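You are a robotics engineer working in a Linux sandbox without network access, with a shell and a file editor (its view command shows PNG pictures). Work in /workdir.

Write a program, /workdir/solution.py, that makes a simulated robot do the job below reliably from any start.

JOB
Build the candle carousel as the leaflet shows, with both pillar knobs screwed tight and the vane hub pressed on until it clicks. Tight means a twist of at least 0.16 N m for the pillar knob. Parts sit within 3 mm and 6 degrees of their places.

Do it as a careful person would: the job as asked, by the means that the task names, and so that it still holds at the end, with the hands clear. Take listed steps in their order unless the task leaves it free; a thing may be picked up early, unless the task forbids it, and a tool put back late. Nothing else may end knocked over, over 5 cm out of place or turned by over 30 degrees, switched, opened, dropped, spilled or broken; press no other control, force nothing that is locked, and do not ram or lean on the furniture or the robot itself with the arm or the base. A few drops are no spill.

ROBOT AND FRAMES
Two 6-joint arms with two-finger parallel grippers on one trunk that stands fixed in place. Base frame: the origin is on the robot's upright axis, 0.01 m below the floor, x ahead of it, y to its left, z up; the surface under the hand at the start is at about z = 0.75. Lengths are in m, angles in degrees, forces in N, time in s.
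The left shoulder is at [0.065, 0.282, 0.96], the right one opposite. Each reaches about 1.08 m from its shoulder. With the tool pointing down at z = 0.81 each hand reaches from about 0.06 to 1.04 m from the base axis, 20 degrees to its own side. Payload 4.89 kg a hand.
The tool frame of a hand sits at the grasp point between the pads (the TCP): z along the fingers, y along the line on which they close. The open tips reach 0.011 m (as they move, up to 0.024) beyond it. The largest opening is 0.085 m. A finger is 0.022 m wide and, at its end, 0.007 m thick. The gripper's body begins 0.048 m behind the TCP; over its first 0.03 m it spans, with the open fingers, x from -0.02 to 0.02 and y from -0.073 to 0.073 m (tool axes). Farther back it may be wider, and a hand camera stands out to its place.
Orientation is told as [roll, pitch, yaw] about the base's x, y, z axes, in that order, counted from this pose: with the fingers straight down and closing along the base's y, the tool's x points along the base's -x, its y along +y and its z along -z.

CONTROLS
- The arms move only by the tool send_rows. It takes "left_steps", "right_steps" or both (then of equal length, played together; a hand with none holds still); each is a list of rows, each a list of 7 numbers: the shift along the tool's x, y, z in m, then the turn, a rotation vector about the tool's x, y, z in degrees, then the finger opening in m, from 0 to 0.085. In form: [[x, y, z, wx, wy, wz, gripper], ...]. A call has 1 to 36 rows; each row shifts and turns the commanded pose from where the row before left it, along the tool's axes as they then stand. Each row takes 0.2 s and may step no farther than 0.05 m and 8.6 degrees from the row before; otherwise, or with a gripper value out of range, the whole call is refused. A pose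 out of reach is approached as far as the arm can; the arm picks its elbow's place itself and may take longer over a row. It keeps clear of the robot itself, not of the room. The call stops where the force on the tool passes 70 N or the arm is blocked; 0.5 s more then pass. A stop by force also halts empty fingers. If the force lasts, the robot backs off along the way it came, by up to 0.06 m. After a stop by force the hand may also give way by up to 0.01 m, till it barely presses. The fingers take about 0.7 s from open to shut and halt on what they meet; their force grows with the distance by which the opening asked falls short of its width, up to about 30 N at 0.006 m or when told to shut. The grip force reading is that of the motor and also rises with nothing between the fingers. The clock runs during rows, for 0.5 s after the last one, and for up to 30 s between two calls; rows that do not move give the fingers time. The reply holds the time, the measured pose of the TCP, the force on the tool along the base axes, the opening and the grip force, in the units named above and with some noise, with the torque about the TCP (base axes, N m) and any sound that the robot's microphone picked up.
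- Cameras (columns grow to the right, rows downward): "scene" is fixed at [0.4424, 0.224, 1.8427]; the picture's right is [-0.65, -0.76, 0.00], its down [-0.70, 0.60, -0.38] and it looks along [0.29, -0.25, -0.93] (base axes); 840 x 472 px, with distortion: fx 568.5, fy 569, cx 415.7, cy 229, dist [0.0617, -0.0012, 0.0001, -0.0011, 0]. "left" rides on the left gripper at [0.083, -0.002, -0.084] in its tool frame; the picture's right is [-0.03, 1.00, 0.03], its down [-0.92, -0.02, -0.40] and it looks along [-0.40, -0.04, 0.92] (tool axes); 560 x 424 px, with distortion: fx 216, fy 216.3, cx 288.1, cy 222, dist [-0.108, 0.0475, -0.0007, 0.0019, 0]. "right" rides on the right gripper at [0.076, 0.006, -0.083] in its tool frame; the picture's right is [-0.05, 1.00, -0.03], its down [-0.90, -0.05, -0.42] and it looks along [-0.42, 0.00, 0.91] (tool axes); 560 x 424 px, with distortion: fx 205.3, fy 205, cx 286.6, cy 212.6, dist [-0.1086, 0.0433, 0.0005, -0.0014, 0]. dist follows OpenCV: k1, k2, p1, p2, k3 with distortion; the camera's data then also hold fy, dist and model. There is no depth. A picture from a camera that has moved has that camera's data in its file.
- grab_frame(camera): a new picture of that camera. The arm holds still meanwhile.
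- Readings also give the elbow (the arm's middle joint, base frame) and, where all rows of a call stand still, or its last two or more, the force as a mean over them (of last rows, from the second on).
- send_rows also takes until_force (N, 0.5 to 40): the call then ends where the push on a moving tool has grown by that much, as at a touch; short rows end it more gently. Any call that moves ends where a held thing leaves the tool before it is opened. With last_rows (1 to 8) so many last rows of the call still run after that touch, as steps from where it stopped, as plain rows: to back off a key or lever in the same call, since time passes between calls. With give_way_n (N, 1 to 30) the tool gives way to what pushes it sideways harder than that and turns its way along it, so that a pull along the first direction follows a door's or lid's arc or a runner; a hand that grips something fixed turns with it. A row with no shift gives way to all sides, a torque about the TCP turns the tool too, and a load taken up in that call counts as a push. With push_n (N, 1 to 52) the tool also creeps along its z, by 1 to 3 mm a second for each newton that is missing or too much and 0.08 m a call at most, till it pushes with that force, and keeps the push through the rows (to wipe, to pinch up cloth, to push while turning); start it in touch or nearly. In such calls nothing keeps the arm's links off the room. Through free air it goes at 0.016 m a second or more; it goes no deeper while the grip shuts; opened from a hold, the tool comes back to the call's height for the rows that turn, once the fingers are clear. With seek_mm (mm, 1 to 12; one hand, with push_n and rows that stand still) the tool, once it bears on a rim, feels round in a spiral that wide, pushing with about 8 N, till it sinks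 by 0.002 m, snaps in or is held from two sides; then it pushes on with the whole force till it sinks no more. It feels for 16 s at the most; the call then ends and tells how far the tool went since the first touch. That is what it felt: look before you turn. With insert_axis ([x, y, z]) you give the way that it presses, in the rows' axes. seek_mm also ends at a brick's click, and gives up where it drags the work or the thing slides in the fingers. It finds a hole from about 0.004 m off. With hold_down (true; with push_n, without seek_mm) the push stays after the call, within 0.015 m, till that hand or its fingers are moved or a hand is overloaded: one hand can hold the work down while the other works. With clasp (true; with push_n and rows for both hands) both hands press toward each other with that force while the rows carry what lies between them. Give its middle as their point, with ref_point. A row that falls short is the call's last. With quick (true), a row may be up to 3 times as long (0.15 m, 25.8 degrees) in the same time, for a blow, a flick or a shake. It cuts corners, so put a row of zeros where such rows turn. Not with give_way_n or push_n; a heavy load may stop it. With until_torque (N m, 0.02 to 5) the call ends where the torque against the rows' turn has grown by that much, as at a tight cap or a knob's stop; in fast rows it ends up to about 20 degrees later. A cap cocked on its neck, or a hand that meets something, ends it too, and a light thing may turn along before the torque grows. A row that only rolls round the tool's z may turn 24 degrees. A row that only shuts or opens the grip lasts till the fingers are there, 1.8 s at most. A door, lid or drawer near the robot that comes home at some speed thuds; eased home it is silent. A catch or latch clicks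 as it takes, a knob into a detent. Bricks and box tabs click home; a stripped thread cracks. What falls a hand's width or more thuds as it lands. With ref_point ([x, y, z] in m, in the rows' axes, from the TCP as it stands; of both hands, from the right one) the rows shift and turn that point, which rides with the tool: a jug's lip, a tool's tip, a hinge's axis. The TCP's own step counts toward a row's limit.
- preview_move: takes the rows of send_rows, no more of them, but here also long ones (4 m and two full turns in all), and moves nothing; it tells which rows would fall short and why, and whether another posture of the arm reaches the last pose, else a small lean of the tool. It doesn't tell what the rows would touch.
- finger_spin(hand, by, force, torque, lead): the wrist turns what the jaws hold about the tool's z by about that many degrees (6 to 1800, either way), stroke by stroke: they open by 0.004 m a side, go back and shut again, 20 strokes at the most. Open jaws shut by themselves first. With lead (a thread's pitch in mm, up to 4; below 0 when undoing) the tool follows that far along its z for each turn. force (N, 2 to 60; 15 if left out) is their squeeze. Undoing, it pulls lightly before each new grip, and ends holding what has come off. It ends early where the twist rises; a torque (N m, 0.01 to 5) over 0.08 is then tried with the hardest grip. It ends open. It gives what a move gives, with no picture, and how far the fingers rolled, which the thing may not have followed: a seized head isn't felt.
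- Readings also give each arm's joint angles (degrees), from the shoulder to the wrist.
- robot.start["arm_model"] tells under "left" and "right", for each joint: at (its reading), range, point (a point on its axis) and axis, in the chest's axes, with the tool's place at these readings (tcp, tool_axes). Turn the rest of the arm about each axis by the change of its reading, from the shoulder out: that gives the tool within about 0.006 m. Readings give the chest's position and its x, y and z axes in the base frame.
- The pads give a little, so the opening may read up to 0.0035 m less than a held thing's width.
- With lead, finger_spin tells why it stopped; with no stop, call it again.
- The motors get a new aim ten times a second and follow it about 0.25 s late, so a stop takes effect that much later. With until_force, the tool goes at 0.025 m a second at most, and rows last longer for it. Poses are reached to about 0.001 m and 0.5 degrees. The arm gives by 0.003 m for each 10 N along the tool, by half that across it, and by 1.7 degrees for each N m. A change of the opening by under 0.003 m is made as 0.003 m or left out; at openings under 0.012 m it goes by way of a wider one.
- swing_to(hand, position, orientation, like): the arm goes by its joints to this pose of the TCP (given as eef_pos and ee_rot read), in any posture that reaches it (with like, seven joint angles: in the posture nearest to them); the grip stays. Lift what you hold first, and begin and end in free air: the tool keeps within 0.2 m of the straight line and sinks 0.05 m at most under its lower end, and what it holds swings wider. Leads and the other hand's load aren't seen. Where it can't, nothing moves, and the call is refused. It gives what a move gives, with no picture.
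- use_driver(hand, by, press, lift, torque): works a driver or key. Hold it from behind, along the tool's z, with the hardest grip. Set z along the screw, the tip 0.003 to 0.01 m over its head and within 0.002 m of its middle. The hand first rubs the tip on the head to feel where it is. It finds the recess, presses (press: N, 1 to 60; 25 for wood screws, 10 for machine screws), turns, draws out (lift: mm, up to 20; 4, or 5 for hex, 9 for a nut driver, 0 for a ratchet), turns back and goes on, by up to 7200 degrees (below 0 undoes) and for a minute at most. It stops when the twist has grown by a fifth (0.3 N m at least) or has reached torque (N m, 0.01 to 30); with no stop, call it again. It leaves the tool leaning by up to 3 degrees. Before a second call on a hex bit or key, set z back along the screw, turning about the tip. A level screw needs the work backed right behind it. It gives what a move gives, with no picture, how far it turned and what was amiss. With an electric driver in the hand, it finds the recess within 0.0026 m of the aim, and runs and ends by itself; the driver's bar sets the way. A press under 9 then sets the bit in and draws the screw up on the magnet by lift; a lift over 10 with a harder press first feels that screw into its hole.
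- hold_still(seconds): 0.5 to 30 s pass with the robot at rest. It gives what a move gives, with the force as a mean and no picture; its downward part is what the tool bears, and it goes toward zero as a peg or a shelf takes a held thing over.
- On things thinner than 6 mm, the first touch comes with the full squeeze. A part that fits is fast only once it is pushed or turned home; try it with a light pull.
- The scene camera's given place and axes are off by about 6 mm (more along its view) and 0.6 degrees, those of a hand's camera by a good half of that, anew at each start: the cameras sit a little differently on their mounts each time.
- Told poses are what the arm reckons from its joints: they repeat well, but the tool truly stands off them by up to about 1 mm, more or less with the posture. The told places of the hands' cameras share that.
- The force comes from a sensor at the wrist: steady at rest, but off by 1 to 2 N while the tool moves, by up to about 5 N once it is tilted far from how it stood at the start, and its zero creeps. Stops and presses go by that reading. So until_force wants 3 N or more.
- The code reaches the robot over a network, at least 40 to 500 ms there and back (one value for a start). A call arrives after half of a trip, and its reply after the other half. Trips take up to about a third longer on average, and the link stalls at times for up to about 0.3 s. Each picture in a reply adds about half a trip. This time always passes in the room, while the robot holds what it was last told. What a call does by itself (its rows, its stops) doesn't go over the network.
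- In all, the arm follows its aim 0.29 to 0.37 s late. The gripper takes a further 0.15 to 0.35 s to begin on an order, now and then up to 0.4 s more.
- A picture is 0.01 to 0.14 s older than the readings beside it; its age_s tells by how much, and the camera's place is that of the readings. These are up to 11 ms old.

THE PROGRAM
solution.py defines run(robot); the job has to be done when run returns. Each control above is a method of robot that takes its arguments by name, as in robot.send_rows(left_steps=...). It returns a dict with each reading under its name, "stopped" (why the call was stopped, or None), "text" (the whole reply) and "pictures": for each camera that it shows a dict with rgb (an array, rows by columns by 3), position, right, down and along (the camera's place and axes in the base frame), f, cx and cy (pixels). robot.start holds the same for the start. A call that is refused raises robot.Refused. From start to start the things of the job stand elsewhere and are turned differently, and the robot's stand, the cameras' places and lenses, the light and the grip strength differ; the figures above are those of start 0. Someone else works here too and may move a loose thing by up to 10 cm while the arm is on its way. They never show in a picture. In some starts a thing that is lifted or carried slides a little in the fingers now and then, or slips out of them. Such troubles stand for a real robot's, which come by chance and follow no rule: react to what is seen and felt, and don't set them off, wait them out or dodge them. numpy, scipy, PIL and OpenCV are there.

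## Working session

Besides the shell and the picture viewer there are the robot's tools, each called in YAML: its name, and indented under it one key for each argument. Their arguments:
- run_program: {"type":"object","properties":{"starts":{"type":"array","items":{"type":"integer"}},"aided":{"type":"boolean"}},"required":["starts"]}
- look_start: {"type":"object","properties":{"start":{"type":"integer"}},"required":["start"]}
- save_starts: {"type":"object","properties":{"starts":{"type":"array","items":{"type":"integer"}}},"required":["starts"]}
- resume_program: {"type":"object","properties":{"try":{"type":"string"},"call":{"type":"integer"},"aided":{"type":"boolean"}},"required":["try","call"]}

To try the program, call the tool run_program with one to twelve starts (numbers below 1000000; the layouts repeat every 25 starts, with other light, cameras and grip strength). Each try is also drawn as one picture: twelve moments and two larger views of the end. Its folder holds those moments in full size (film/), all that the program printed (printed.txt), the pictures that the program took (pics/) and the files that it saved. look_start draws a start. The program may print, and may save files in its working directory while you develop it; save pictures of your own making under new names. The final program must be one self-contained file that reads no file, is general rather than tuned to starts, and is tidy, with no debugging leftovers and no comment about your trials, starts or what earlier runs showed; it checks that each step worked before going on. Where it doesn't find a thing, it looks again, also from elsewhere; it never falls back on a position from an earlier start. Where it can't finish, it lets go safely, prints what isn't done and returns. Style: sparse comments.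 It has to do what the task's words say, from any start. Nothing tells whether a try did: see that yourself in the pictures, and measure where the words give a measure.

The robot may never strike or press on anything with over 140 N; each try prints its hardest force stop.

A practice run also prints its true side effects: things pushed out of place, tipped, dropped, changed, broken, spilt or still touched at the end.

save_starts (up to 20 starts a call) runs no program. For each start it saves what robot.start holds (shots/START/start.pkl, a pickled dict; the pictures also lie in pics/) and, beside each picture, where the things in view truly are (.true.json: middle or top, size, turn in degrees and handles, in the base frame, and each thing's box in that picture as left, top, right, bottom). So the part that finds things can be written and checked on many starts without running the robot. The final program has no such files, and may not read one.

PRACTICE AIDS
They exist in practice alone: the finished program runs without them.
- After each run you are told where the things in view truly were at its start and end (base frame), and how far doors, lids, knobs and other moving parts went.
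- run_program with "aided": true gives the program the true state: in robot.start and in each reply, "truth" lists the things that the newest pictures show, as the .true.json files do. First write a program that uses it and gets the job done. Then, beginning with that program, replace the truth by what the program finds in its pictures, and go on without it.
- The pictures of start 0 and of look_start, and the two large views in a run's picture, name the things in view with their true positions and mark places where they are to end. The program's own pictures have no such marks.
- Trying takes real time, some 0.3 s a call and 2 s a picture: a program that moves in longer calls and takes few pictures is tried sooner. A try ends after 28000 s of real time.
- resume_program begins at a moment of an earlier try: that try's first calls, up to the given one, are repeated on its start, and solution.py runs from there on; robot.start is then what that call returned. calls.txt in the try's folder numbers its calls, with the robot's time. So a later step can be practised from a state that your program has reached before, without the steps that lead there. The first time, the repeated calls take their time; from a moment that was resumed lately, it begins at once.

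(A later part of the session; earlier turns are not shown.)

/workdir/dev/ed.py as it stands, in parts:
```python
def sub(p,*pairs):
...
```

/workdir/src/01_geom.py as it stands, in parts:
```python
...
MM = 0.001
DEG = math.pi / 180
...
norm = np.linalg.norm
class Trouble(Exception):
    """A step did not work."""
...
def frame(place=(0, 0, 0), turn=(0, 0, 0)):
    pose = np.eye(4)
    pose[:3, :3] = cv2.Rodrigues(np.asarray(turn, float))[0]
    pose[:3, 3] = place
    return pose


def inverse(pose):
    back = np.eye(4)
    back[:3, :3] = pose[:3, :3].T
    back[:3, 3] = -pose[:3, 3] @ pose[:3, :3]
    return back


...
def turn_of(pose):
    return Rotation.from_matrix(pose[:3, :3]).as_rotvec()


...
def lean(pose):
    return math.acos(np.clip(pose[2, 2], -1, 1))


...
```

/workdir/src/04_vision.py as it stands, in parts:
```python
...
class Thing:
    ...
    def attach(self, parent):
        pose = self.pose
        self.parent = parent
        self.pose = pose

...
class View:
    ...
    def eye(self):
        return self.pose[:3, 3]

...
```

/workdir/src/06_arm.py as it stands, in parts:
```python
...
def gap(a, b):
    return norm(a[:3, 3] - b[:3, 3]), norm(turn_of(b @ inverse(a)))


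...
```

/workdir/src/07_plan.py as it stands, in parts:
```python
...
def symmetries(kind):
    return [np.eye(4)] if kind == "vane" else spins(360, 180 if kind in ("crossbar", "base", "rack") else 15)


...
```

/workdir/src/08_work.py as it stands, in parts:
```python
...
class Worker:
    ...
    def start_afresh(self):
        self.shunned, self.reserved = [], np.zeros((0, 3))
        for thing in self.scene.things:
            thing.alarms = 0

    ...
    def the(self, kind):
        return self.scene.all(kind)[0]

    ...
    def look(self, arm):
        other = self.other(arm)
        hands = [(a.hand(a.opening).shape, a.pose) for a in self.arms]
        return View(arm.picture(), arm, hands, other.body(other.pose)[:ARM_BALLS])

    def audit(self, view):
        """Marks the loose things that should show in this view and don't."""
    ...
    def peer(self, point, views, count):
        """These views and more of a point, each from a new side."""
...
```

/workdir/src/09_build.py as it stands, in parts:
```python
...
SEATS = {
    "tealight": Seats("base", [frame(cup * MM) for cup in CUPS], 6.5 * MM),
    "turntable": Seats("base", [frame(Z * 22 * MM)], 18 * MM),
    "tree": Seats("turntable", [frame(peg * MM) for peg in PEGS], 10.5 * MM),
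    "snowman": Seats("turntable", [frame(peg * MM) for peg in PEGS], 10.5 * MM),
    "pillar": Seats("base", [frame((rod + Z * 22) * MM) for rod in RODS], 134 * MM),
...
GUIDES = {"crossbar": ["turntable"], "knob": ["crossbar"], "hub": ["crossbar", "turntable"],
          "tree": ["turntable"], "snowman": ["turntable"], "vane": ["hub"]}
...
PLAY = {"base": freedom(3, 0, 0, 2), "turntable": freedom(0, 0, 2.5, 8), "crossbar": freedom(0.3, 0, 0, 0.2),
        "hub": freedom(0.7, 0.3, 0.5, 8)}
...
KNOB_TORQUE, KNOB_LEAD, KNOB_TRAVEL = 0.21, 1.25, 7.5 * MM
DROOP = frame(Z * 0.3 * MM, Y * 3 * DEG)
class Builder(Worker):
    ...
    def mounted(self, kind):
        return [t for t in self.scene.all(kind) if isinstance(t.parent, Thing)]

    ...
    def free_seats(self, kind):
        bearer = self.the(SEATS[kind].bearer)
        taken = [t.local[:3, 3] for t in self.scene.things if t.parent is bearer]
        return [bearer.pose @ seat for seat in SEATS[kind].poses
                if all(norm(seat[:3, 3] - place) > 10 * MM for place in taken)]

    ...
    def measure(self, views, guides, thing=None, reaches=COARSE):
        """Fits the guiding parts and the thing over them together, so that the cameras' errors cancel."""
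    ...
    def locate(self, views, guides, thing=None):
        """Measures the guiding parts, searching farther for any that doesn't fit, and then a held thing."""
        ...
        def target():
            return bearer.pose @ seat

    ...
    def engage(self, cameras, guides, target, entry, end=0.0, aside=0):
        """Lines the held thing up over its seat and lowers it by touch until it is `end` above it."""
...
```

```bash
cd /workdir && cat src/07_plan.py; cat dev/instr.py; cat dev/mk.sh dev/odd.sh dev/lg.sh; cat dev/tinsp.py
```

```text
# ---------------------------------------------------------------- planning

class Grasp:
    """A tool pose in a thing's axes. The pads meet `depth` behind their tips and reach down to `floor`."""

    def __init__(self, width, depth, tilt, floor=0.0, at=(0, 0, 0), turn=np.eye(4), play=14, cost=0.0, final=True):
        corner = np.clip(11 - depth, 0, 4) * np.sign(tilt)
        below = depth * math.cos(tilt * DEG) + (11 - abs(corner)) * math.sin(abs(tilt) * DEG)
        at = np.array([*at[:2], max(at[2], floor + below) if floor else at[2]])
        self.pad = np.array([corner * MM, 0, tip_reach(width * MM) - depth * MM])
        self.pose = frame(at * MM) @ turn @ tool_pose((0, 0, 0), 0, tilt * DEG) @ frame(-self.pad)
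        self.width, self.wide, self.final = width * MM, (width + play) * MM, final
        self.cost = cost + (tilt / 45) ** 2 + 0.15 * max(0, 14 - play)


def all_grasps(kind):
    for tilt, play in itertools.product((0, 12, 25, 35, 45, 55, 65, 78), (14, 8)):
        for tilt in {tilt, -tilt}:
            grasp = functools.partial(Grasp, tilt=tilt, play=play)
            if kind == "tealight":
                yield grasp(38, 7, floor=8.3, final=abs(tilt) < 30)
                yield grasp(38, 8, floor=3, final=False)
            elif kind == "turntable":
                yield grasp(14, 10, at=Z * 98)
                yield grasp(14, 14, at=Z * 85)
                yield grasp(14, 9, at=Z * 70, cost=0.5)
                yield grasp(5.6, 7, at=Z * 135, cost=1.5, play=play + 8)
            elif kind == "tree":
                yield grasp(24.8, 11, floor=3, at=Z * 18, final=abs(tilt) > 20)
                yield grasp(21, 6, at=Z * 31, cost=2, play=play + 4, final=False)
            elif kind == "snowman":
                yield grasp(24.2, 12, at=Z * 24, final=abs(tilt) > 20)
            elif kind == "pillar":
                yield grasp(21, 16, at=Z * 80)
                yield grasp(21, 14, at=Z * 56)
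                yield grasp(21, 9, at=Z * 70, cost=0.5)
            elif kind == "crossbar":
                for x in (0, -40, 40, -70, 70):
                    yield grasp(24.4, 7, floor=2.6, at=X * x, cost=abs(x) / 30, final=abs(tilt) < 20 and not x)
                for roll in (-110, -90, -70, 70, 90, 110):
                    yield grasp(14, 3, at=Z * 6, turn=frame(turn=X * roll * DEG), play=play + 6, final=False)
            elif kind == "knob":
                yield grasp(25.4, 9, floor=2.6, final=tilt == 0)
            elif kind == "hub":
                yield grasp(14, 9, floor=16.4, final=tilt == 0)
            elif kind == "base" and abs(tilt) < 50 and play > 10:
                yield from (grasp(18, 8, floor=24.3, turn=turn) for turn in spins(180, 15))
            elif kind == "rack" and abs(tilt) < 50:
                yield from (grasp(48, 8, floor=10, at=Y * y, turn=frame(turn=Z * 90 * DEG), cost=abs(y) / 100)
                            for y in range(-88, 89, 22))
            elif kind == "vane" and abs(tilt) < 60:
                grasp = functools.partial(grasp, play=play / 2 + 4)
                for flip in spins(360, 180):
                    for floor, cost in ((2, 0), (3, 0.2), (4, 1)):
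                        yield grasp(11.8, 6, floor=floor, at=X * 14, turn=flip, cost=cost, final=abs(tilt) < 40)
                    for roll in np.arange(0, 360, 7.5) * DEG if play < 10 and abs(tilt) < 40 else []:
                        askew = abs(math.sin(2 * roll))
                        for depth in (3.5, 1)[:1 + (askew < 0.6)]:
                            yield grasp(11.8 * math.sqrt(1 + askew), depth, at=(18, 0, 5.9), final=False,
                                        turn=frame(turn=X * roll) @ flip, cost=4.5 - depth + askew / 2)


@functools.cache
def grasps(kind, arm):
    """The grasps in which only the pads come near the thing, the best first."""
    found = []
    for grasp in all_grasps(kind):
        gaps = [arm.hand(opening).gaps(apply(inverse(backed(grasp.pose, by)), SHAPES[kind].cloud))[2:].min()
                for opening, by in ((grasp.width, 0), (grasp.wide, 0), (grasp.wide, 0.03), (grasp.wide, 0.06))]
        if min(gaps) > (4 if kind == "base" else 1) * MM:
            found.append(grasp)
    return sorted(found, key=lambda grasp: grasp.cost)


@functools.cache
def symmetries(kind):
    return [np.eye(4)] if kind == "vane" else spins(360, 180 if kind in ("crossbar", "base", "rack") else 15)


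def backed(pose, by=0.06):
    return pose @ frame(-Z * by)


def cheapest(options):
    return min((option for option in options if option and option[0] < math.inf),
               key=lambda option: option[0], default=None)


Move = collections.namedtuple("Move", "cost arm thing grasp hold goal")
NEEDED = np.array([0.4, 0.4] + [1, 3, 3, 3] * 2 + [3, 5, 5, 8, 8]) * MM
TRANSIT = 16 * MM


class Space:
    """The table and the things on it as obstacles."""

    def __init__(self, scene, without=(), shunned=()):
        self.height, self.shunned = scene.height, shunned
        self.points = np.vstack([[[0, 0, -9]]] + [apply(t.pose, t.shape.cloud)
                                                  for t in scene.things if t not in without and not t.lost])
        self.tree = cKDTree(self.points)

    def gaps(self, arm, pose, opening):
        """The room round each box of the hand and, last, round the links."""
        hand = arm.hand(opening)
        near = self.points[self.tree.query_ball_point(apply(pose, (0.015, 0, -0.06)), 0.125, return_sorted=False)]
        lowest = apply(pose, hand.corners)[..., 2].min(1)
        boxes = np.minimum(hand.gaps(apply(inverse(pose), near)), lowest - self.height)
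        balls = arm.forward(arm.joints(pose, strict=False))[1][9:]
        links = np.minimum(self.tree.query(balls[:, :3], distance_upper_bound=0.1)[0], balls[:, 2] - self.height)
        return np.append(boxes, (links - balls[:, 3]).min())

    def room(self, arm, pose, grip=None):
        """The room round the arm with what it holds, at this opening or the present one."""
        room = self.gaps(arm, pose, grip or arm.opening).min()
        if arm.held:
            load = apply(pose @ arm.held.local, arm.held.shape.cloud[::2])
            room = min(room, load[:, 2].min() - self.height, self.tree.query(load, distance_upper_bound=0.03)[0].min())
        return room

    def cost(self, arm, pose, grasp, rise, limit):
        """How awkward it is to open or shut here, with the thing coming or going from `rise` above."""
        angles = []
        for end in (pose, shifted(pose, Z * rise), backed(pose)):
            angles.append(arm.joints(end))
            if angles[-1] is None or abs(angles[-1][5]) > 160 * DEG:
                return math.inf
        angles = np.array(angles) / DEG
        cost = strain = (ramp(angles[:, 2].min(), 32, 14) + ramp(abs(angles[0, 4] - 90), 35, 70)
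                         + abs(angles[0, 5]) / 600 + 2 * ramp(pose[1, 3] * arm.mirror[1], 0.2, 0.4)
                         + sum(np.less(gap(pose, other), (0.012, 12 * DEG)).all() for other in self.shunned))
        stations = [(backed(pose, by), grasp.wide) for by in (0, 0.02, 0.04, 0.06)]
        stations += [(shifted(pose, Z * by), grasp.width) for by in np.linspace(0, rise, 2 + int(rise / 0.03))]
        gaps = math.inf
        for station in stations:
            if cost >= limit or (gaps := np.minimum(gaps, self.gaps(arm, *station) - NEEDED)).min() < 0:
                return math.inf
            cost = strain + 0.6 * (ramp(gaps, 0.01, 0) ** 2).sum()
        return cost

    def easiest(self, arm, kind, grasp, hold, poses, rise, limit=math.inf):
        """(cost, pose) among these poses of a thing and their like, for the tool pose `hold` in its axes."""
        best = None
        for pose, spin in itertools.product(poses, symmetries(kind)):
            if (cost := self.cost(arm, pose @ spin @ hold, grasp, rise, limit)) < limit:
                best, limit = (cost, pose @ spin), cost
        return best

    def move(self, arms, thing, start, lift, goals, rise, final, limit=math.inf):
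        """The best way to take a thing at `start` and bring it to one of the goals, or None."""
        best, level = None, start
        if len(symmetries(thing.kind)) > 2 and lean(start) > 20 * DEG:
            level = start @ frame(turn=Z * heading(start[2, :3]))
        options = [(grasp, arm) for arm in arms for grasp in grasps(thing.kind, arm) if grasp.final or not final]
        for grasp, arm in sorted(options, key=lambda option: option[0].cost):
            left = limit - grasp.cost
            take = left > 0 and self.easiest(arm, thing.kind, grasp, grasp.pose, [level], lift, left)
            put = take and (self.easiest(arm, thing.kind, grasp, grasp.pose, goals, rise, left - take[0])
                            if goals else (0, take[1]))
            if put:
                spin, limit = inverse(start) @ take[1], grasp.cost + take[0] + put[0]
                best = Move(limit, arm, thing, grasp, spin @ grasp.pose, put[1] @ inverse(spin))
        return best

    def grip(self, arms, thing):
        """The best way to take a thing and put it back, or None."""
        return self.move(arms, thing, thing.pose, thing.sunk, None, 0, False)

    def covers(self, thing):
        points = apply(inverse(thing.pose), self.points[self.tree.query_ball_point(thing.middle, 0.1)])
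        points = points[~thing.shape.contains(points, 2 * MM)]
        return any(thing.shape.contains(points - thing.pose[2, :3] * by * MM, 2 * MM).any() for by in range(4, 40, 4))

    def ladder(self, arm, pose, balls, grip=None):
        """Poses that lead from this one up into the open, round whatever is in the way."""
        inward = unit((arm.root - pose[:3, 3]) * (1, 1, 0))
        axes = np.array([Z, inward, np.cross(Z, inward)]) * 0.02
        queue, seen, highest = [(0, (0, 0, 0), [], 0)], {(0, 0, 0)}, [pose]
        while queue and len(seen) < 600 and highest[-1][2, 3] < self.height + 0.36:
            _, cell, rungs, needed = heapq.heappop(queue)
            rung = shifted(pose, cell @ axes)
            if rungs and (arm.joints(rung) is None or not apart(arm, [rung], balls)):
                continue
            room = self.room(arm, rung, grip)
            if rungs and min(room, self.room(arm, between(rungs[-1], rung, 0.5), grip)) < needed:
                continue
            if rung[2, 3] > highest[-1][2, 3]:
                highest = rungs + [rung]
            for step in itertools.product((0, 1), (-1, 0, 1), (-1, 0, 1)):
                up, back, side = after = tuple(np.add(cell, step))
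                if after not in seen:
                    seen.add(after)
                    rank = 0.3 * (abs(side) + abs(back)) - 0.28 * back - up
                    heapq.heappush(queue, (rank, after, rungs + [rung], min(room - MM, 9 * MM)))
        return highest

    def route(self, arm, goal, lowest, balls, grip=None):
        """Legs of poses up, across and down to the goal, clear of the things and of the other arm's balls."""
        def clear(a, b):
            poses = [a] + arm.glide(a, b, 0.025)
            return (all(self.room(arm, pose, grip) > TRANSIT for pose in [b] + poses[::3] + poses[1::3] + poses[2::3])
                    and apart(arm, poses, balls))

        def corners(rungs):
            ways = unit(np.diff([rung[:3, 3] for rung in rungs], axis=0))
            return [rung for k, rung in enumerate(rungs[1:]) if k + 1 == len(ways) or ways[k] @ ways[k + 1] < 0.999]

        def nearer(pose):
            place = arm.root + unit((pose[:3, 3] - arm.root) * (1, 1, 0)) * 0.62
            return shifted(pose, (*place[:2], self.height + 0.33) - pose[:3, 3])

        balls = balls - np.outer(np.maximum(0, 0.023 - distances(arm, arm.aim, balls)), (0, 0, 0, 1))
        ladders = self.ladder(arm, arm.aim, balls), self.ladder(arm, goal, balls, grip)
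        for detour, level in itertools.product(range(3), np.arange(lowest, 0.4, 0.03) + self.height):
            up, down = (rungs[:1 + sum(rung[2, 3] < level for rung in rungs)] for rungs in ladders)
            stops = [up[-1], *([], [nearer(up[-1]), nearer(down[-1])], [arm.rest])[detour], down[-1]]
            if all(arm.joints(b) is not None and clear(a, b) for a, b in zip(stops, stops[1:])):
                return [corners(up)] + [[stop] for stop in stops[1:]] + [corners(down[::-1])]
        return None


def distances(arm, pose, balls):
    own = arm.body(pose)
    return (cdist(own[:, :3], balls[:, :3]) - own[:, 3:] - balls[:, 3]).min(0)


def apart(arm, poses, balls, margin=0.02):
    return all(distances(arm, pose, balls).min() > margin for pose in poses)


def outlooks(arm, point, slopes, distances):
    """(tool pose, line of sight) from which the hand's camera looks past the fingers at a point."""
    for yaw, slope, flipped in itertools.product(np.arange(0, 360, 20) * DEG, np.radians(slopes), (0, 1)):
        pose = tool_pose((0, 0, 0), *((yaw + math.pi, slope - 92 * DEG) if flipped else (yaw, 75 * DEG - slope)))
        for distance in distances:
            sight = polar(math.cos(slope), yaw, -math.sin(slope)) * distance
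            outlook = shifted(pose, point - sight - apply(pose, arm.lens[:3, 3]))
            if arm.joints(outlook) is not None:
                yield outlook, sight


class Floor:
    """The table from above: the room round each spot of the part that is known to be table."""

    CELL = 5 * MM

    def __init__(self, outline, obstacles):
        self.low = outline.min(0) - 0.15
        size = tuple(self.cells(outline.max(0) + 0.15))
        table = cv2.fillConvexPoly(np.zeros(size, np.uint8), cv2.convexHull(self.cells(outline)[:, ::-1].copy()), 1)
        self.spots = np.argwhere(table[::2, ::2]) * 2 * self.CELL + self.low
        cells = self.cells(obstacles[:, :2])
        free = np.ones(size, np.uint8)
        free[tuple(cells[((cells >= 0) & (cells < size)).all(1)].T)] = 0
        self.map = cv2.distanceTransform(free, cv2.DIST_L2, 5) * self.CELL * table

    def cells(self, places):
        return ((places - self.low) / self.CELL).round().astype(np.int32)

    def room(self, footprint):
        """For each spot, the room round these points when they are laid on it."""
        footprint = footprint[thin(footprint[:, :2], 8 * MM), :2]
        return self.map[tuple(self.cells(self.spots[:, None] + footprint).T)].min(0)


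# ======== dev instrumentation
import os, pickle, time, glob, traceback, builtins
np.set_printoptions(precision=1, suppress=True, linewidth=200)
class Rec:
    def __init__(s, r): s.r, s.start, s.Refused, s.n, s.last, s.truth = r, r.start, r.Refused, 0, r.start, []
    def __getattr__(s, name):
        def call(**k):
            s.n += 1; rep = getattr(s.r, name)(**k)
            if 'right_eef_pos' in rep: s.last = rep
            if name == 'grab_frame':
                s.truth = rep.get('truth') or []; rep['pictures'][k['camera']]['n'] = s.n; rep['pictures'][k['camera']]['truth'] = s.truth
            else:
                h = k.get('hand') or ('left' if 'left_steps' in k else 'right'); F = np.array(rep[h + '_wrist_force'])
                snd = [l for l in rep['text'].split('\n') if 'heard' in l]
                if rep['stopped'] or snd or norm(F) > 7 or name != 'send_rows':
                    log('   ', name[:4], h[0], {a: b for a, b in k.items() if 'steps' not in a}, 'F', F, 'g%.1f z%.1f' % (rep[h + '_opening'] / MM, rep[h + '_eef_pos'][2] / MM), (rep['stopped'] or '')[:130], snd or '')
            return rep
        return call
def log(*a):
    with open('log.txt', 'a') as f: builtins.print('%d %.0fs' % (R_.n, R_.last['t']), *a, file=f)
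SAID = collections.Counter()
def print(*a):
    log('##', *a); SAID[a[0]] += 1
    if not a[0].startswith(('Trying', 'Looking')): builtins.print(*a)
    if SAID[a[0]] > 9: raise RuntimeError('looping')
def eul(p): return Rotation.from_matrix(p[:3, :3]).as_euler('xyz', degrees=True)
TN = {'base': 'carousel base', 'tree': 'fir tree', 'tealight': 'tealight', 'knob': 'knob', 'hub': 'hub'}
def terr(t, truth):
    if isinstance(truth, dict): truth = truth.get('things', [])
    c = [x for x in truth if x['name'].endswith(TN.get(t.kind, t.kind))]
    mid = apply(t.pose, Z * .078) if t.kind == 'base' else t.middle
    if not c: return '-'
    x = min(c, key=lambda x: norm(mid - x['centre'])); return f"err{(mid - x['centre']) / MM} tilt {lean(t.pose) / DEG:.1f}/{x['tilt']}"
def overlay(v, things, others, focus, size=380):
    uv = v.project(apply(focus.pose, focus.shape.points)); lo, hi = np.maximum(uv.min(0) - 25, 0), np.minimum(uv.max(0) + 25, v.size)
    k = size / max((hi - lo).max(), 10); c = (lo + hi) / 2; M = np.array([[k, 0, size / 2 - k * c[0]], [0, k, size / 2 - k * c[1]]])
    im = cv2.warpAffine(v.rgb, M, (size, size), flags=cv2.INTER_CUBIC)[:, :, ::-1].copy()
    for t in things:
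        o = Outline(t, v, others)
        if len(o.points) > 3:
            for p in o.pixels() @ M[:, :2].T + M[:, 2]: cv2.circle(im, (int(p[0] * 16), int(p[1] * 16)), 12, (255, 255, 0) if t is focus else (255, 0, 255), -1, cv2.LINE_AA, 4)
    cv2.putText(im, f'{v.raw["n"]} {v.mount.side} {focus.kind}', (2, 12), 0, .45, (0, 255, 0)); return im
def dump(B):
    T = B.scene.things; ref = lambda p: None if p is None else ('t', T.index(p)) if isinstance(p, Thing) else ('a', B.arms.index(p))
    return dict(B={k: v for k, v in vars(B).items() if k not in ('robot', 'scene', 'arms', 'main', 'survey')}, main=ref(getattr(B, 'main', None)), z=B.scene.height,
        T=[dict(vars(t), shape=None, parent=ref(t.parent)) for t in T],
        A=[dict({k: v for k, v in vars(a).items() if k not in ('robot', 'hands')}, held=ref(a.held), grasp=vars(a.grasp) if getattr(a, 'grasp', None) else None) for a in B.arms])
def load(d, robot, cls=None):
    B = object.__new__(cls or Builder); vars(B).update(d['B']); B.robot = robot
    T = [object.__new__(Thing) for _ in d['T']]; B.arms = [object.__new__(Arm) for _ in d['A']]; B.scene = Scene(d['z'], T)
    ref = lambda r: r and (T if r[0] == 't' else B.arms)[r[1]]; B.main = ref(d['main'])
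    for t, e in zip(T, d['T']): vars(t).update(vars(Thing(e['kind'], None))); vars(t).update(e, shape=SHAPES[e['kind']], parent=ref(e['parent']))
    for a, e in zip(B.arms, d['A']):
        g = None
        if e['grasp']: g = object.__new__(Grasp); vars(g).update(e['grasp'])
        vars(a).update(e, robot=robot, hands={}, held=ref(e['held']), grasp=g)
    return B
def wrap_(cls, name):
    def deco(f):
        old = getattr(cls, name); setattr(cls, name, lambda s, *a, **k: f(old, s, *a, **k))
    return deco
def instrument():
    @wrap_(View, '__init__')
    def _(old, s, pic, *a): old(s, pic, *a); s.raw = pic
    @wrap_(Worker, 'look')
    def _(old, s, arm):
        v = old(s, arm); pickle.dump((dict(v.raw, rgb=cv2.imencode('.png', v.rgb)[1]), arm.side, dump(s)), open(f'v/{v.raw["n"]}.pkl', 'wb')); return v
    @wrap_(Worker, 'find_lost')
    def _(old, s):
        pickle.dump(dump(s), open(f'ck/{R_.n}.pkl', 'wb')); L = R_.last
        with open('ck/index.txt', 'a') as f: builtins.print(R_.n, L['t'], *L['right_eef_pos'], *L['left_eef_pos'], file=f)
        log('-- ck cpu%.0f' % time.process_time()); lost = [t for t in s.scene.things if t.lost]; old(s)
        for t in lost: log('found', t.kind, t.place / MM, eul(t.pose), terr(t, R_.truth))
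    @wrap_(Worker, 'confirm')
    def _(old, s, t, views):
        p = t.place.copy(); r = old(s, t, views)
        log('  confirm', t.kind, r, '%.2f' % rating(t, views, s.scene.things), 'moved', (t.place - p) / MM, terr(t, R_.truth))
        cv2.imwrite(f'ov/{R_.n:04d}_c_{t.kind}.jpg', overlay(views[-1], [t], s.scene.things, t)); return r
    @wrap_(Worker, 'pick')
    def _(old, s, m):
        log('PICK', m.thing.kind, m.arm.side, m.thing.place / MM, 'tool', eul(m.thing.pose @ m.hold @ DOWN), 'cost %.1f' % m.cost, 'final' * m.grasp.final); old(s, m)
    @wrap_(Arm, 'trim')
    def _(old, s, p, q): n = R_.n; old(s, p, q); log('    trim', R_.n - n, (apply(s.pose, p) - q) / MM, 'drift', (s.pose - s.aim)[:3, 3] / MM)
    @wrap_(Arm, 'set_grip')
    def _(old, s, o): old(s, o); o not in (0, 34 * MM) or log('  opening %.1f' % (s.opening / MM), 'force', R_.last[s.side + '_grasp_force'])
    @wrap_(Worker, 'set_down')
    def _(old, s, arm, g): log('SET', arm.held.kind, g[:3, 3] / MM); old(s, arm, g)
    @wrap_(Worker, 'feel_table')
    def _(old, s): h = old(s); log('table seen %.4f felt %.4f' % (s.scene.height, h)); return h
    @wrap_(Builder, 'turn_rotor')
    def _(old, s, r, a): log('TURN', r.kind, round(a / DEG)); old(s, r, a)
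    @wrap_(Builder, 'mount')
    def _(old, s, arm, g): log('MOUNT', arm.held.kind, 'tool', eul(g @ inverse(arm.held.local) @ DOWN)); old(s, arm, g)
    @wrap_(Worker, 'release')
    def _(old, s, arm): log('  release at', (arm.held.place - Z * s.scene.height) / MM, 'F', arm.force, 'g%.1f' % (arm.opening / MM), R_.last[arm.side + '_grasp_force']); return old(s, arm)
    @wrap_(Builder, 'measure')
    def _(old, s, views, bearers, thing=None, *a):
        return old(s, views, bearers, thing, *a) if INLOC else told(old, s, views, bearers, thing, *a)
    @wrap_(Builder, 'locate')
    def _(old, s, *a):
        INLOC.append(1)
        try: told(old, s, *a)
        finally: INLOC.pop()
    INLOC = []
    def told(old, s, views, bearers, thing=None, *a):
        parts = [*bearers] + [thing] * bool(thing); before = [p.local for p in parts]; r0 = old(s, views, bearers, thing, *a); r = r0 or [agreement(p, views, s.scene.things) for p in parts]
        truth = [x for v in views for x in (v.raw['truth'].get('things', []) if isinstance(v.raw['truth'], dict) else v.raw['truth'])]
        log('  m%d' % len(views), ' | '.join(f'{p.kind} {sc:.2f} d{(p.local - b)[:3, 3] / MM} r{turn_of(p.local @ inverse(b)) / DEG} {terr(p, truth)}' for p, b, sc in zip(parts, before, r)))
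        cv2.imwrite(f'ov/{R_.n:04d}_m_{parts[-1].kind}.jpg', np.hstack([overlay(v, parts, s.scene.things, parts[-1]) for v in views])); return r0
run_ = run
def run(robot):
    global R_, Builder
    R_ = Rec(robot); instrument()
    for d in ('ck', 'ov', 'v'): os.makedirs(d, exist_ok=True)
    S = robot.start
    if S['t'] > 1:
        key = np.array([S['t'] / 3000, *S['right_eef_pos'], *S['left_eef_pos']]); c = []
        for f in glob.glob('/workdir/runs/*/ck/index.txt'):
            for l in open(f):
                n, *x = map(float, l.split()); x[0] /= 3000; c.append((norm(key - x), f.replace('index.txt', '%d.pkl' % n), int(n)))
        e, f, R_.n = min(c); log('resume', f, e); B = load(pickle.load(open(f, 'rb')), R_); B.survey = lambda: None
        cls = Builder; cls.__new__ = lambda *a: B; cls.__init__ = lambda *a: None
    try: run_(R_)
    except Exception: log(traceback.format_exc()); builtins.print(traceback.format_exc().split('\n')[-2])
    builtins.print(*[f'{k[14:-1]} x{n};' for k, n in SAID.items() if k.startswith('Trying')])
    import resource; log('END cpu%.0f mem%.0f' % (time.process_time(), resource.getrusage(0).ru_maxrss / 1e3))
#!/bin/sh
cd /workdir; cat src/*.py dev/instr.py > solution.py; python3 -c "import ast;ast.parse(open('solution.py').read())"
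#!/bin/sh
for r in "$@"; do echo "== $r"; sh /workdir/dev/lg.sh $r | awk '/MOUNT/{k=$3;m=0} /^[0-9]+ m[12]/{m++; if(m==6) print $1,"many looks",k} /##|False|SEEK|thud|found|left the tool/{print; next} /send/{if(match($0,/F \[[^]]*\]/)){split(substr($0,RSTART+3,RLENGTH-4),f," "); if(f[1]^2+f[2]^2+f[3]^2>200 && k!="hub") print k,$0}}' | cut -c1-130; done
#!/bin/sh
# lg.sh run from to
awk -v a=${2:-0} -v b=${3:-99999} '$1+0>=a && $1+0<=b || $1+0==0' /workdir/runs/$1/log.txt | grep -v -e '-- ck' | sed -E "s/ +/ /g; s/\[ /[/g; s/ \]/]/g; s/stopped in row ([0-9]+) \([a-z]+ hand\): the force on the tool changed.*/STOP\1/; s/'until_force': /uf/; s/\{'push_n[^}]*\}/SEEK/; s/\{'hand[^}]*\}//; s/; the commanded pose.*//; s/, 'give_way_n': / gw/; s/-0\.( |\])/0\1/g; s/([0-9])\.( |\])/\1\2/g; s/tilt 0.0\/0//g; s/err\[[^]]*[0-9]{2}[^]]*\]( tilt [0-9.\/]*)?//g; s/([ [-])0\./\1./g; s/^([0-9]+) [0-9]+s/\1/; s/r\[0 0 (-?\.[0-4]|0)\]//g; s/ +/ /g"
exec(open('/workdir/dev/lib.py').read())
ims=[]
for run in sorted(r.split('/')[-1] for p in('044','039') for r in glob.glob('/workdir/runs/'+p+'*')):
    if 'is built' not in open(f'/workdir/runs/{run}/log.txt').read(): continue
    ns=sorted(int(f.split('/')[-1][:-4]) for f in glob.glob(f'/workdir/runs/{run}/v/*.pkl'))
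    B,V=saved(run,*ns[-2:]); G=[B.the(k) for k in('base','hub','turntable')]; B.locate(V,G); T=B.scene.things
    print(run,' '.join(f'{t.kind[:3]} {rating(t,V,T):.2f}/{sum(len(Outline(t,v,T).points) for v in V)}' for t in T if t.kind in('turntable','tree','snowman','tealight','pillar','knob')))
    if run[-3:] in('113','109'): ims+=[ovl(v,[t for t in T if t.kind in('tree','snowman','turntable')],T,B.the('base'),420) for v in V]
grid(ims,4)
```

```bash
cd /workdir && mkdir -p bak/src_d && cp src/*.py bak/src_d/ && cat dev/ed.py && python3 - <<'EOF'
import sys; sys.path.insert(0,'dev')
from ed import sub
sub('src/09',
('''    def strays(self):
        """The loose parts that lie on the carousel. One that has fallen onto a seat has to be drawn off it."""
        strays = [t for t in self.scene.things if t.kind in SEATS and not t.parent
                  and norm((t.middle - self.the("base").place)[:2]) < 0.11]
        for thing in strays:
            if any(norm((seat[:3, 3] - thing.place)[:2]) < 8 * MM for seat in self.free_seats(thing.kind)):
                thing.sunk = max(thing.sunk, SEATS[thing.kind].entry + 12 * MM)
        return strays
''','''    def strays(self):
        """The loose parts that lie on the carousel."""
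        return [t for t in self.scene.things if t.kind in SEATS and not t.parent
                and norm((t.middle - self.the("base").place)[:2]) < 0.11]

    def seat_under(self, thing):
        poses = [seat @ spin for seat in self.free_seats(thing.kind) for spin in symmetries(thing.kind)
                 if norm((seat[:3, 3] - thing.place)[:2]) < 8 * MM]
        return min(poses, key=lambda pose: gap(pose, thing.pose)[1], default=None)
'''),
('''        loose = self.strays()[:1] or''','''        for thing in self.strays():
            if (seat := self.seat_under(thing)) is not None:
                thing.sunk = max(thing.sunk, SEATS[thing.kind].entry + 12 * MM)
                if thing.kind == kind and kind not in FASTENED and not thing.rejected:
                    return self.take_over(thing, seat, self.peer(thing.middle, [], 2))
        loose = self.strays()[:1] or'''),
('''PLUGS = "tealight", "turntable", "vane"
''','''PLUGS, FASTENED = ("tealight", "turntable", "vane"), ("knob", "hub")
'''),
('''        bearer, entry = self.the(SEATS[kind].bearer), SEATS[kind].entry
        guides = [self.the(name) for name in ["base", *GUIDES.get(kind, [])]]
''','''        bearer, entry, guides = self.the(SEATS[kind].bearer), SEATS[kind].entry, self.guides(kind)
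'''),
('''    def riders(self, rotor):''','''    def guides(self, kind):
        return [self.the(name) for name in ["base", *GUIDES.get(kind, [])]]

    def riders(self, rotor):'''),
('''        thing.attach(bearer)
        thing.local = seat @ {"vane": DROOP''','''    def engage(''','''        thing.pose = target()
        self.take_over(thing, target(), [self.look(camera) for camera in cameras])

    def take_over(self, thing, seat, views):
        """Counts a thing on a seat as part of the carousel, if these views bear that out."""
        thing.pose = seat @ {"vane": DROOP, "knob": frame(-Z * KNOB_TRAVEL)}.get(thing.kind, np.eye(4))
        thing.attach(self.the(SEATS[thing.kind].bearer))
        if thing.kind in FASTENED:
            self.locate(views, self.guides(thing.kind) + [thing] * (thing.kind == "hub"))
        else:
            self.check(thing, views)
        self.start_afresh()
        for view in views:
            self.audit(view)

    def check(self, thing, views):
        """Sees whether a mounted thing sits in its place, at last from more sides. If not, it is loose again."""
        seat, guides = thing.local, self.guides(thing.kind)
        for effort in range(3):
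            thing.local = seat
            with contextlib.suppress(Trouble):
                views = self.peer(thing.middle, views, 2 * (effort == 2))
            if effort:
                self.locate(views, guides)
            score = self.measure(views, guides, thing)[-1]
            off = inverse(seat) @ thing.local
            near = norm(off[:3, 3]) < 3 * MM and lean(off) < (6 if thing.kind == "tealight" else 10) * DEG
            if near and score > (0.3 if effort else 0.5):
                thing.local = seat @ frame(turn=turn_of(off) * (thing.kind in PLAY))
                return
        thing.attach(None)
        thing.sunk, thing.lost, thing.rejected = SEATS[thing.kind].entry + 12 * MM, score < 0.5, True
        raise Trouble(f"the {thing.kind} does not sit right")

'''),
('''        self.locate(views, [self.the("base"), hub])
        for vane in self.mounted("vane"):
            self.check(vane, views, [self.the("base"), hub])''','''        self.locate(views, self.guides("vane"))
        for vane in self.mounted("vane"):
            self.check(vane, views)'''),
('''        hub = self.the("hub")
        views = self.peer(hub.place, [], 2)''','''        views = self.peer(self.the("hub").place, [], 2)'''),
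)
sub('src/04',('''        self.rating, self.lost, self.strayed = 0.0, False, np.zeros(3)
        self.alarms = self.fumbles = self.rejections = 0''','''        self.rating, self.strayed = 0.0, np.zeros(3)
        self.lost = self.rejected = False
        self.alarms = self.fumbles = 0'''))
sub('src/08',('''        arm.misses = thing.alarms = thing.fumbles = thing.rejections = 0
''','''        arm.misses = thing.alarms = thing.fumbles = 0
        thing.rejected = False
'''))
EOF
grep -n "def engage" -B3 -A3 src/09_build.py; grep -n "guides.pop" -B6 -A16 src/09_build.py
```

```text
def sub(p,*pairs):
    import glob; p=glob.glob('/workdir/'+p+'*')[0]; s=open(p).read()
    for x in pairs:
        if len(x)==3:
            assert s.count(x[0])==1,(p,x[0],s.count(x[0])); a=s.index(x[0]); b=s.index(x[1],a+1) if x[1] else len(s); s=s[:a]+x[2]+s[b:]
        else:
            assert s.count(x[0])==1,(p,x[0],s.count(x[0])); s=s.replace(*x)
    open(p,'w').write(s)
420-        thing.sunk, thing.lost, thing.rejected = SEATS[thing.kind].entry + 12 * MM, score < 0.5, True
421-        raise Trouble(f"the {thing.kind} does not sit right")
422-
423:    def engage(self, cameras, guides, target, entry, end=0.0, aside=0):
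424-        """Lines the held thing up over its seat and lowers it by touch until it is `end` above it."""
425-        arm = cameras[0]
426-        thing = arm.held
371-            return shifted(target(), (apply(guides[1].pose, SPINDLE_TIP) - target()[:3, 3]) * (1, 1, 0))
372-
373-        try:
374-            self.locate([self.look(camera) for camera in cameras], guides, thing)
375-            if kind == "crossbar":
376-                self.engage(cameras, guides, spindle, entry, 30 * MM, aside)
377:                turntable, entry = guides.pop(), 22.5 * MM
378-                turntable.local = frame(turntable.local[:3, 3], Z * heading(turntable.local[:3, 0]))
379-            self.engage(cameras, guides, target, entry)
380-        except Trouble:
381-            if arm.held:
382-                arm.shift(Z * max(0, hover[2, 3] - arm.aim[2, 3]), 0.006)
383-            raise
384-        if kind == "hub":
385-            self.press_home(arm)
386-        if kind == "knob":
387-            self.tighten(arm)
388-        self.release(arm)
389-        thing.pose = target()
390-        self.take_over(thing, target(), [self.look(camera) for camera in cameras])
391-
392-    def take_over(self, thing, seat, views):
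393-        """Counts a thing on a seat as part of the carousel, if these views bear that out."""
```

```bash
cd /workdir && python3 - <<'EOF'
import sys; sys.path.insert(0,'dev')
from ed import sub
sub('src/09',('''        thing.pose = target()
        self.take_over''','''        self.take_over'''))
EOF
awk 'length>120{print FILENAME": "FNR}' src/*.py; sh dev/mk.sh; python3 -m pyflakes solution.py 2>/dev/null | head; free -g; nproc; df -h /workdir | tail -1
```

```text
               total        used        free      shared  buff/cache   available
Mem:               3           0           3           0           0           3
Swap:              0           0           0
2
/dev/vda        252G  7.6G   74G  10% /
```

run_program:
  starts: [117,113,120,121,122,124]
  aided: true

```text
start 117: the program ran to its end; ended at 1674 s after 862 calls; force stops 0; side effects: none; picture: runs/045_start117/film.png
truly, at the start (base frame, m): carousel base middle [0.87, -0.119, 0.814], turned -109.0 degrees; turntable middle [0.894, -0.583, 0.815], turned 105.0 degrees; snowman middle [0.875, -0.358, 0.766], turned -115.0 degrees; fir tree middle [0.718, -0.314, 0.766], turned -72.0 degrees; fir tree middle [0.757, -0.459, 0.766], turned -17.0 degrees; pillar middle [0.975, -0.349, 0.804], turned -165.0 degrees; pillar middle [0.979, -0.401, 0.804], turned -69.0 degrees; crossbar middle [0.707, -0.188, 0.742], turned 90.0 degrees; vane middle [0.851, 0.298, 0.742], turned -178.0 degrees; vane middle [0.807, 0.153, 0.758], turned -6.0 degrees; vane middle [0.677, 0.141, 0.742], turned 68.0 degrees; vane middle [1.022, 0.276, 0.742], turned 67.0 degrees; vane middle [0.928, 0.093, 0.758], turned -20.0 degrees; vane middle [0.983, 0.03, 0.742], turned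 16.0 degrees; cream tealight middle [0.841, -0.444, 0.744], turned -17.0 degrees; cream tealight middle [0.703, -0.582, 0.744], turned -9.0 degrees
truly, at the end (base frame, m): carousel base middle [0.847, -0.114, 0.814], turned -60.0 degrees; turntable middle [0.848, -0.114, 0.837], turned 122.0 degrees; snowman middle [0.848, -0.141, 0.818], turned -24.0 degrees; fir tree middle [0.824, -0.102, 0.818], turned -69.0 degrees; pillar middle [0.811, -0.051, 0.814], turned -119.0 degrees; pillar middle [0.884, -0.179, 0.814], turned 8.0 degrees; crossbar middle [0.847, -0.114, 0.876], turned -61.0 degrees; vane middle [0.797, -0.072, 0.918], turned 140.0 degrees; vane middle [0.911, -0.092, 0.918], turned 20.0 degrees; vane middle [0.786, -0.138, 0.918], turned -160.0 degrees; vane middle [0.837, -0.18, 0.918], turned -100.0 degrees; vane middle [0.86, -0.049, 0.918], turned 80.0 degrees; vane middle [0.899, -0.157, 0.917], turned -40.0 degrees; cream tealight middle [0.827, -0.187, 0.766], turned -33.0 degrees; cream tealight middle [0.867, -0.042, 0.766], turned -9.0 degrees; cream tealight middle [0.774, -0.095, 0.766], turned -117.0 degrees
The carousel is built.
the tree could not be lined up x1; the vane could not be lined up x1;

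start 113: the program ran to its end; ended at 1557 s after 780 calls; force stops 0; side effects: none; picture: runs/045_start113/film.png
truly, at the start (base frame, m): carousel base middle [0.842, -0.155, 0.813], turned -90.0 degrees; turntable middle [0.755, -0.609, 0.814], turned -65.0 degrees; snowman middle [0.999, -0.481, 0.765], turned -170.0 degrees; fir tree middle [0.732, -0.429, 0.765], turned 45.0 degrees; fir tree middle [0.69, -0.299, 0.765], turned 54.0 degrees; pillar middle [0.877, -0.352, 0.803], turned 55.0 degrees; pillar middle [0.913, -0.382, 0.803], turned 40.0 degrees; crossbar middle [0.64, -0.117, 0.741], turned -91.0 degrees; vane middle [0.792, 0.242, 0.742], turned -17.0 degrees; vane middle [0.764, 0.024, 0.742], turned -72.0 degrees; vane middle [0.659, 0.211, 0.742], turned 57.0 degrees; vane middle [0.941, 0.261, 0.742], turned 33.0 degrees; vane middle [0.894, 0.086, 0.757], turned 1.0 degrees; vane middle [0.923, -0.023, 0.742], turned 17.0 degrees; cream tealight middle [0.635, -0.368, 0.743], turned 4.0 degrees; cream tealight middle [0.623, -0.551, 0.743], turned 25.0 degrees
truly, at the end (base frame, m): carousel base middle [0.84, -0.156, 0.813], turned -89.0 degrees; turntable middle [0.84, -0.156, 0.836], turned 137.0 degrees; snowman middle [0.841, -0.128, 0.818], turned 110.0 degrees; fir tree middle [0.813, -0.15, 0.817], turned 49.0 degrees; fir tree middle [0.847, -0.181, 0.817], turned -154.0 degrees; pillar middle [0.839, -0.081, 0.813], turned 53.0 degrees; pillar middle [0.842, -0.229, 0.813], turned 101.0 degrees; crossbar middle [0.84, -0.156, 0.875], turned -89.0 degrees; vane middle [0.901, -0.179, 0.918], turned -20.0 degrees; vane middle [0.788, -0.199, 0.917], turned -140.0 degrees; vane middle [0.89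, -0.113, 0.918], turned 40.0 degrees; vane middle [0.827, -0.091, 0.917], turned 100.0 degrees; vane middle [0.851, -0.222, 0.917], turned -80.0 degrees; vane middle [0.776, -0.134, 0.917], turned 160.0 degrees; cream tealight middle [0.786, -0.103, 0.765], turned -71.0 degrees; cream tealight middle [0.893, -0.101, 0.765], turned 87.0 degrees
The carousel is built.

start 120: the program ran to its end; ended at 2159 s after 1043 calls; force stops 0; side effects: none; picture: runs/045_start120/film.png
truly, at the start (base frame, m): carousel base middle [0.829, 0.06, 0.809], turned -83.0 degrees; turntable middle [1.021, -0.298, 0.81], turned 166.0 degrees; snowman middle [0.756, -0.17, 0.761], turned -7.0 degrees; fir tree middle [1.042, -0.158, 0.761], turned 108.0 degrees; fir tree middle [0.683, -0.16, 0.761], turned -130.0 degrees; pillar middle [0.95, -0.139, 0.799], turned -119.0 degrees; pillar middle [0.917, -0.199, 0.799], turned 170.0 degrees; crossbar middle [0.698, 0.018, 0.737], turned -83.0 degrees; vane middle [0.724, 0.474, 0.737], turned 104.0 degrees; vane middle [0.694, 0.285, 0.753], turned -3.0 degrees; vane middle [0.642, 0.483, 0.737], turned 97.0 degrees; vane middle [1.005, 0.184, 0.737], turned 96.0 degrees; vane middle [0.981, 0.427, 0.737], turned -33.0 degrees; vane middle [1.022, 0.285, 0.737], turned 5.0 degrees; cream tealight middle [0.68, -0.105, 0.739], turned -154.0 degrees; cream tealight middle [0.747, -0.3, 0.739], turned -163.0 degrees
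truly, at the end (base frame, m): carousel base middle [0.764, 0.068, 0.809], turned -50.0 degrees; turntable middle [0.764, 0.067, 0.832], turned 55.0 degrees; snowman middle [0.771, 0.041, 0.812], turned 42.0 degrees; fir tree middle [0.739, 0.056, 0.813], turned 80.0 degrees; fir tree middle [0.766, 0.094, 0.813], turned 123.0 degrees; pillar middle [0.716, 0.124, 0.809], turned -70.0 degrees; pillar middle [0.812, 0.01, 0.809], turned -165.0 degrees; crossbar middle [0.764, 0.068, 0.871], turned 130.0 degrees; vane middle [0.814, 0.112, 0.913], turned 42.0 degrees; vane middle [0.75, 0.132, 0.913], turned 102.0 degrees; vane middle [0.778, 0.002, 0.912], turned -78.0 degrees; vane middle [0.715, 0.022, 0.912], turned -138.0 degrees; vane middle [0.664, 0.143, 0.753], turned -48.0 degrees; vane middle [0.828, 0.047, 0.912], turned -18.0 degrees; cream tealight middle [0.758, -0.007, 0.761], turned -135.0 degrees; cream tealight middle [0.771, 0.143, 0.761], turned -109.0 degrees
Stopped, as there is no way to lay the vane down. Not done: vane.
something has been moved x3; the pillar does not sit right x1; the vane slipped out of the fingers x2; the vane does not sit right x1;

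start 121: the program ran to its end; ended at 1243 s after 586 calls; force stops 0; side effects: none; picture: runs/045_start121/film.png
truly, at the start (base frame, m): carousel base middle [0.857, -0.012, 0.822], turned -115.0 degrees; turntable middle [0.982, -0.407, 0.823], turned -171.0 degrees; snowman middle [0.834, -0.216, 0.774], turned 165.0 degrees; fir tree middle [0.664, -0.13, 0.774], turned -78.0 degrees; fir tree middle [0.707, -0.428, 0.774], turned 161.0 degrees; pillar middle [0.905, -0.248, 0.812], turned 128.0 degrees; pillar middle [0.917, -0.285, 0.812], turned -50.0 degrees; crossbar middle [0.655, 0.017, 0.75], turned 78.0 degrees; vane middle [0.706, 0.429, 0.751], turned 64.0 degrees; vane middle [0.808, 0.261, 0.766], turned -9.0 degrees; vane middle [0.795, 0.152, 0.751], turned 3.0 degrees; vane middle [1.057, 0.294, 0.751], turned -99.0 degrees; vane middle [0.965, 0.308, 0.751], turned 67.0 degrees; vane middle [1.002, 0.16, 0.751], turned -31.0 degrees; cream tealight middle [0.598, -0.384, 0.752], turned 35.0 degrees; cream tealight middle [0.784, -0.322, 0.752], turned 109.0 degrees
truly, at the end (base frame, m): carousel base middle [0.796, -0.016, 0.822], turned -70.0 degrees; turntable middle [0.797, -0.016, 0.845], turned 43.0 degrees; snowman middle [0.771, -0.022, 0.826], turned 179.0 degrees; fir tree middle [0.804, 0.01, 0.826], turned 160.0 degrees; fir tree middle [0.815, -0.036, 0.826], turned -51.0 degrees; pillar middle [0.821, -0.086, 0.822], turned -169.0 degrees; pillar middle [0.771, 0.053, 0.822], turned -122.0 degrees; crossbar middle [0.796, -0.016, 0.884], turned -71.0 degrees; vane middle [0.706, 0.429, 0.751], turned 64.0 degrees; vane middle [0.808, 0.261, 0.766], turned -9.0 degrees; vane middle [0.795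, 0.152, 0.751], turned 3.0 degrees; vane middle [1.057, 0.294, 0.751], turned -99.0 degrees; vane middle [0.965, 0.308, 0.751], turned 67.0 degrees; vane middle [1.002, 0.16, 0.751], turned -31.0 degrees; cream tealight middle [0.829, 0.052, 0.774], turned -22.0 degrees; cream tealight middle [0.865, -0.048, 0.774], turned 114.0 degrees
Stopped, as a knob does not come tight. Not done: knob, hub, vane.
something has been moved x2;

start 122: the program ran to its end; ended at 2036 s after 1022 calls; force stops 0; side effects: none; picture: runs/045_start122/film.png
truly, at the start (base frame, m): carousel base middle [0.902, -0.164, 0.815], turned -172.0 degrees; turntable middle [0.88, -0.552, 0.816], turned 1.0 degrees; snowman middle [1.004, -0.414, 0.767], turned -73.0 degrees; fir tree middle [0.649, -0.136, 0.767], turned -119.0 degrees; fir tree middle [0.821, -0.355, 0.767], turned -102.0 degrees; pillar middle [0.92, -0.343, 0.805], turned -42.0 degrees; pillar middle [0.921, -0.415, 0.805], turned -96.0 degrees; crossbar middle [0.74, -0.18, 0.743], turned 100.0 degrees; vane middle [0.788, 0.287, 0.744], turned 165.0 degrees; vane middle [0.67, -0.039, 0.744], turned -121.0 degrees; vane middle [0.775, 0.039, 0.759], turned -10.0 degrees; vane middle [0.914, 0.242, 0.744], turned 135.0 degrees; vane middle [0.914, 0.136, 0.759], turned 13.0 degrees; vane middle [1.029, 0.187, 0.744], turned -103.0 degrees; cream tealight middle [0.618, -0.447, 0.745], turned 70.0 degrees; cream tealight middle [0.636, -0.357, 0.745], turned -69.0 degrees
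truly, at the end (base frame, m): carousel base middle [0.866, -0.17, 0.815], turned 98.0 degrees; turntable middle [0.865, -0.171, 0.838], turned 5.0 degrees; fir tree middle [0.868, -0.197, 0.819], turned -38.0 degrees; fir tree middle [0.841, -0.159, 0.819], turned -110.0 degrees; pillar middle [0.876, -0.243, 0.815], turned 29.0 degrees; pillar middle [0.855, -0.096, 0.815], turned -164.0 degrees; crossbar middle [0.866, -0.17, 0.877], turned -82.0 degrees; vane middle [0.876, -0.106, 0.92], turned 80.0 degrees; vane middle [0.916, -0.214, 0.919], turned -40.0 degrees; vane middle [0.814, -0.129, 0.919], turned 140.0 degrees; vane middle [0.853, -0.237, 0.918], turned -100.0 degrees; vane middle [0.802, -0.195, 0.918], turned -160.0 degrees; vane middle [0.927, -0.148, 0.92], turned 20.0 degrees; cream tealight middle [0.927, -0.215, 0.767], turned -90.0 degrees; cream tealight middle [0.821, -0.232, 0.767], turned -30.0 degrees; cream tealight middle [0.911, -0.109, 0.767], turned -83.0 degrees
The carousel is built.
the tealight slipped out of the fingers x1; the tealight does not sit right x1; the tealight is stuck x1; the tealight was not gripped properly x1;

start 124: the program ran to its end; ended at 1193 s after 539 calls; force stops 0; side effects: none; picture: runs/045_start124/film.png
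truly, at the start (base frame, m): carousel base middle [0.796, -0.026, 0.817], turned -97.0 degrees; turntable middle [0.981, -0.323, 0.83], turned -94.0 degrees; snowman middle [0.798, -0.441, 0.769], turned -123.0 degrees; fir tree middle [1.011, 0.02, 0.769], turned 67.0 degrees; fir tree middle [0.682, -0.255, 0.769], turned -72.0 degrees; pillar middle [0.975, -0.193, 0.807], turned -127.0 degrees; pillar middle [0.996, -0.257, 0.807], turned 84.0 degrees; crossbar middle [0.661, -0.024, 0.745], turned -82.0 degrees; vane middle [0.646, 0.278, 0.761], turned 23.0 degrees; vane middle [0.626, 0.388, 0.746], turned -40.0 degrees; vane middle [0.719, 0.185, 0.746], turned -73.0 degrees; vane middle [0.941, 0.229, 0.746], turned 91.0 degrees; vane middle [0.84, 0.263, 0.761], turned -5.0 degrees; vane middle [0.834, 0.192, 0.761], turned -5.0 degrees; cream tealight middle [0.757, -0.268, 0.747], turned 57.0 degrees; cream tealight middle [0.658, -0.177, 0.747], turned -170.0 degrees
truly, at the end (base frame, m): carousel base middle [0.795, -0.023, 0.817], turned -98.0 degrees; turntable middle [0.795, -0.023, 0.84], turned 128.0 degrees; snowman middle [0.771, -0.013, 0.821], turned -131.0 degrees; fir tree middle [0.817, -0.007, 0.821], turned -77.0 degrees; fir tree middle [0.799, -0.05, 0.821], turned 24.0 degrees; pillar middle [0.786, -0.097, 0.817], turned -89.0 degrees; pillar middle [0.805, 0.05, 0.817], turned 60.0 degrees; crossbar middle [0.795, -0.024, 0.879], turned -98.0 degrees; vane middle [0.646, 0.278, 0.761], turned 23.0 degrees; vane middle [0.719, 0.185, 0.746], turned -73.0 degrees; vane middle [0.941, 0.229, 0.746], turned 91.0 degrees; vane middle [0.84, 0.263, 0.761], turned -5.0 degrees; vane middle [0.834, 0.192, 0.761], turned -5.0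 degrees; cream tealight middle [0.75, 0.037, 0.769], turned 114.0 degrees; cream tealight middle [0.735, -0.069, 0.769], turned -163.0 degrees; cream tealight middle [0.841, -0.083, 0.769], turned 99.0 degrees
Stopped, as a knob does not come tight. Not done: knob, hub, vane.
```

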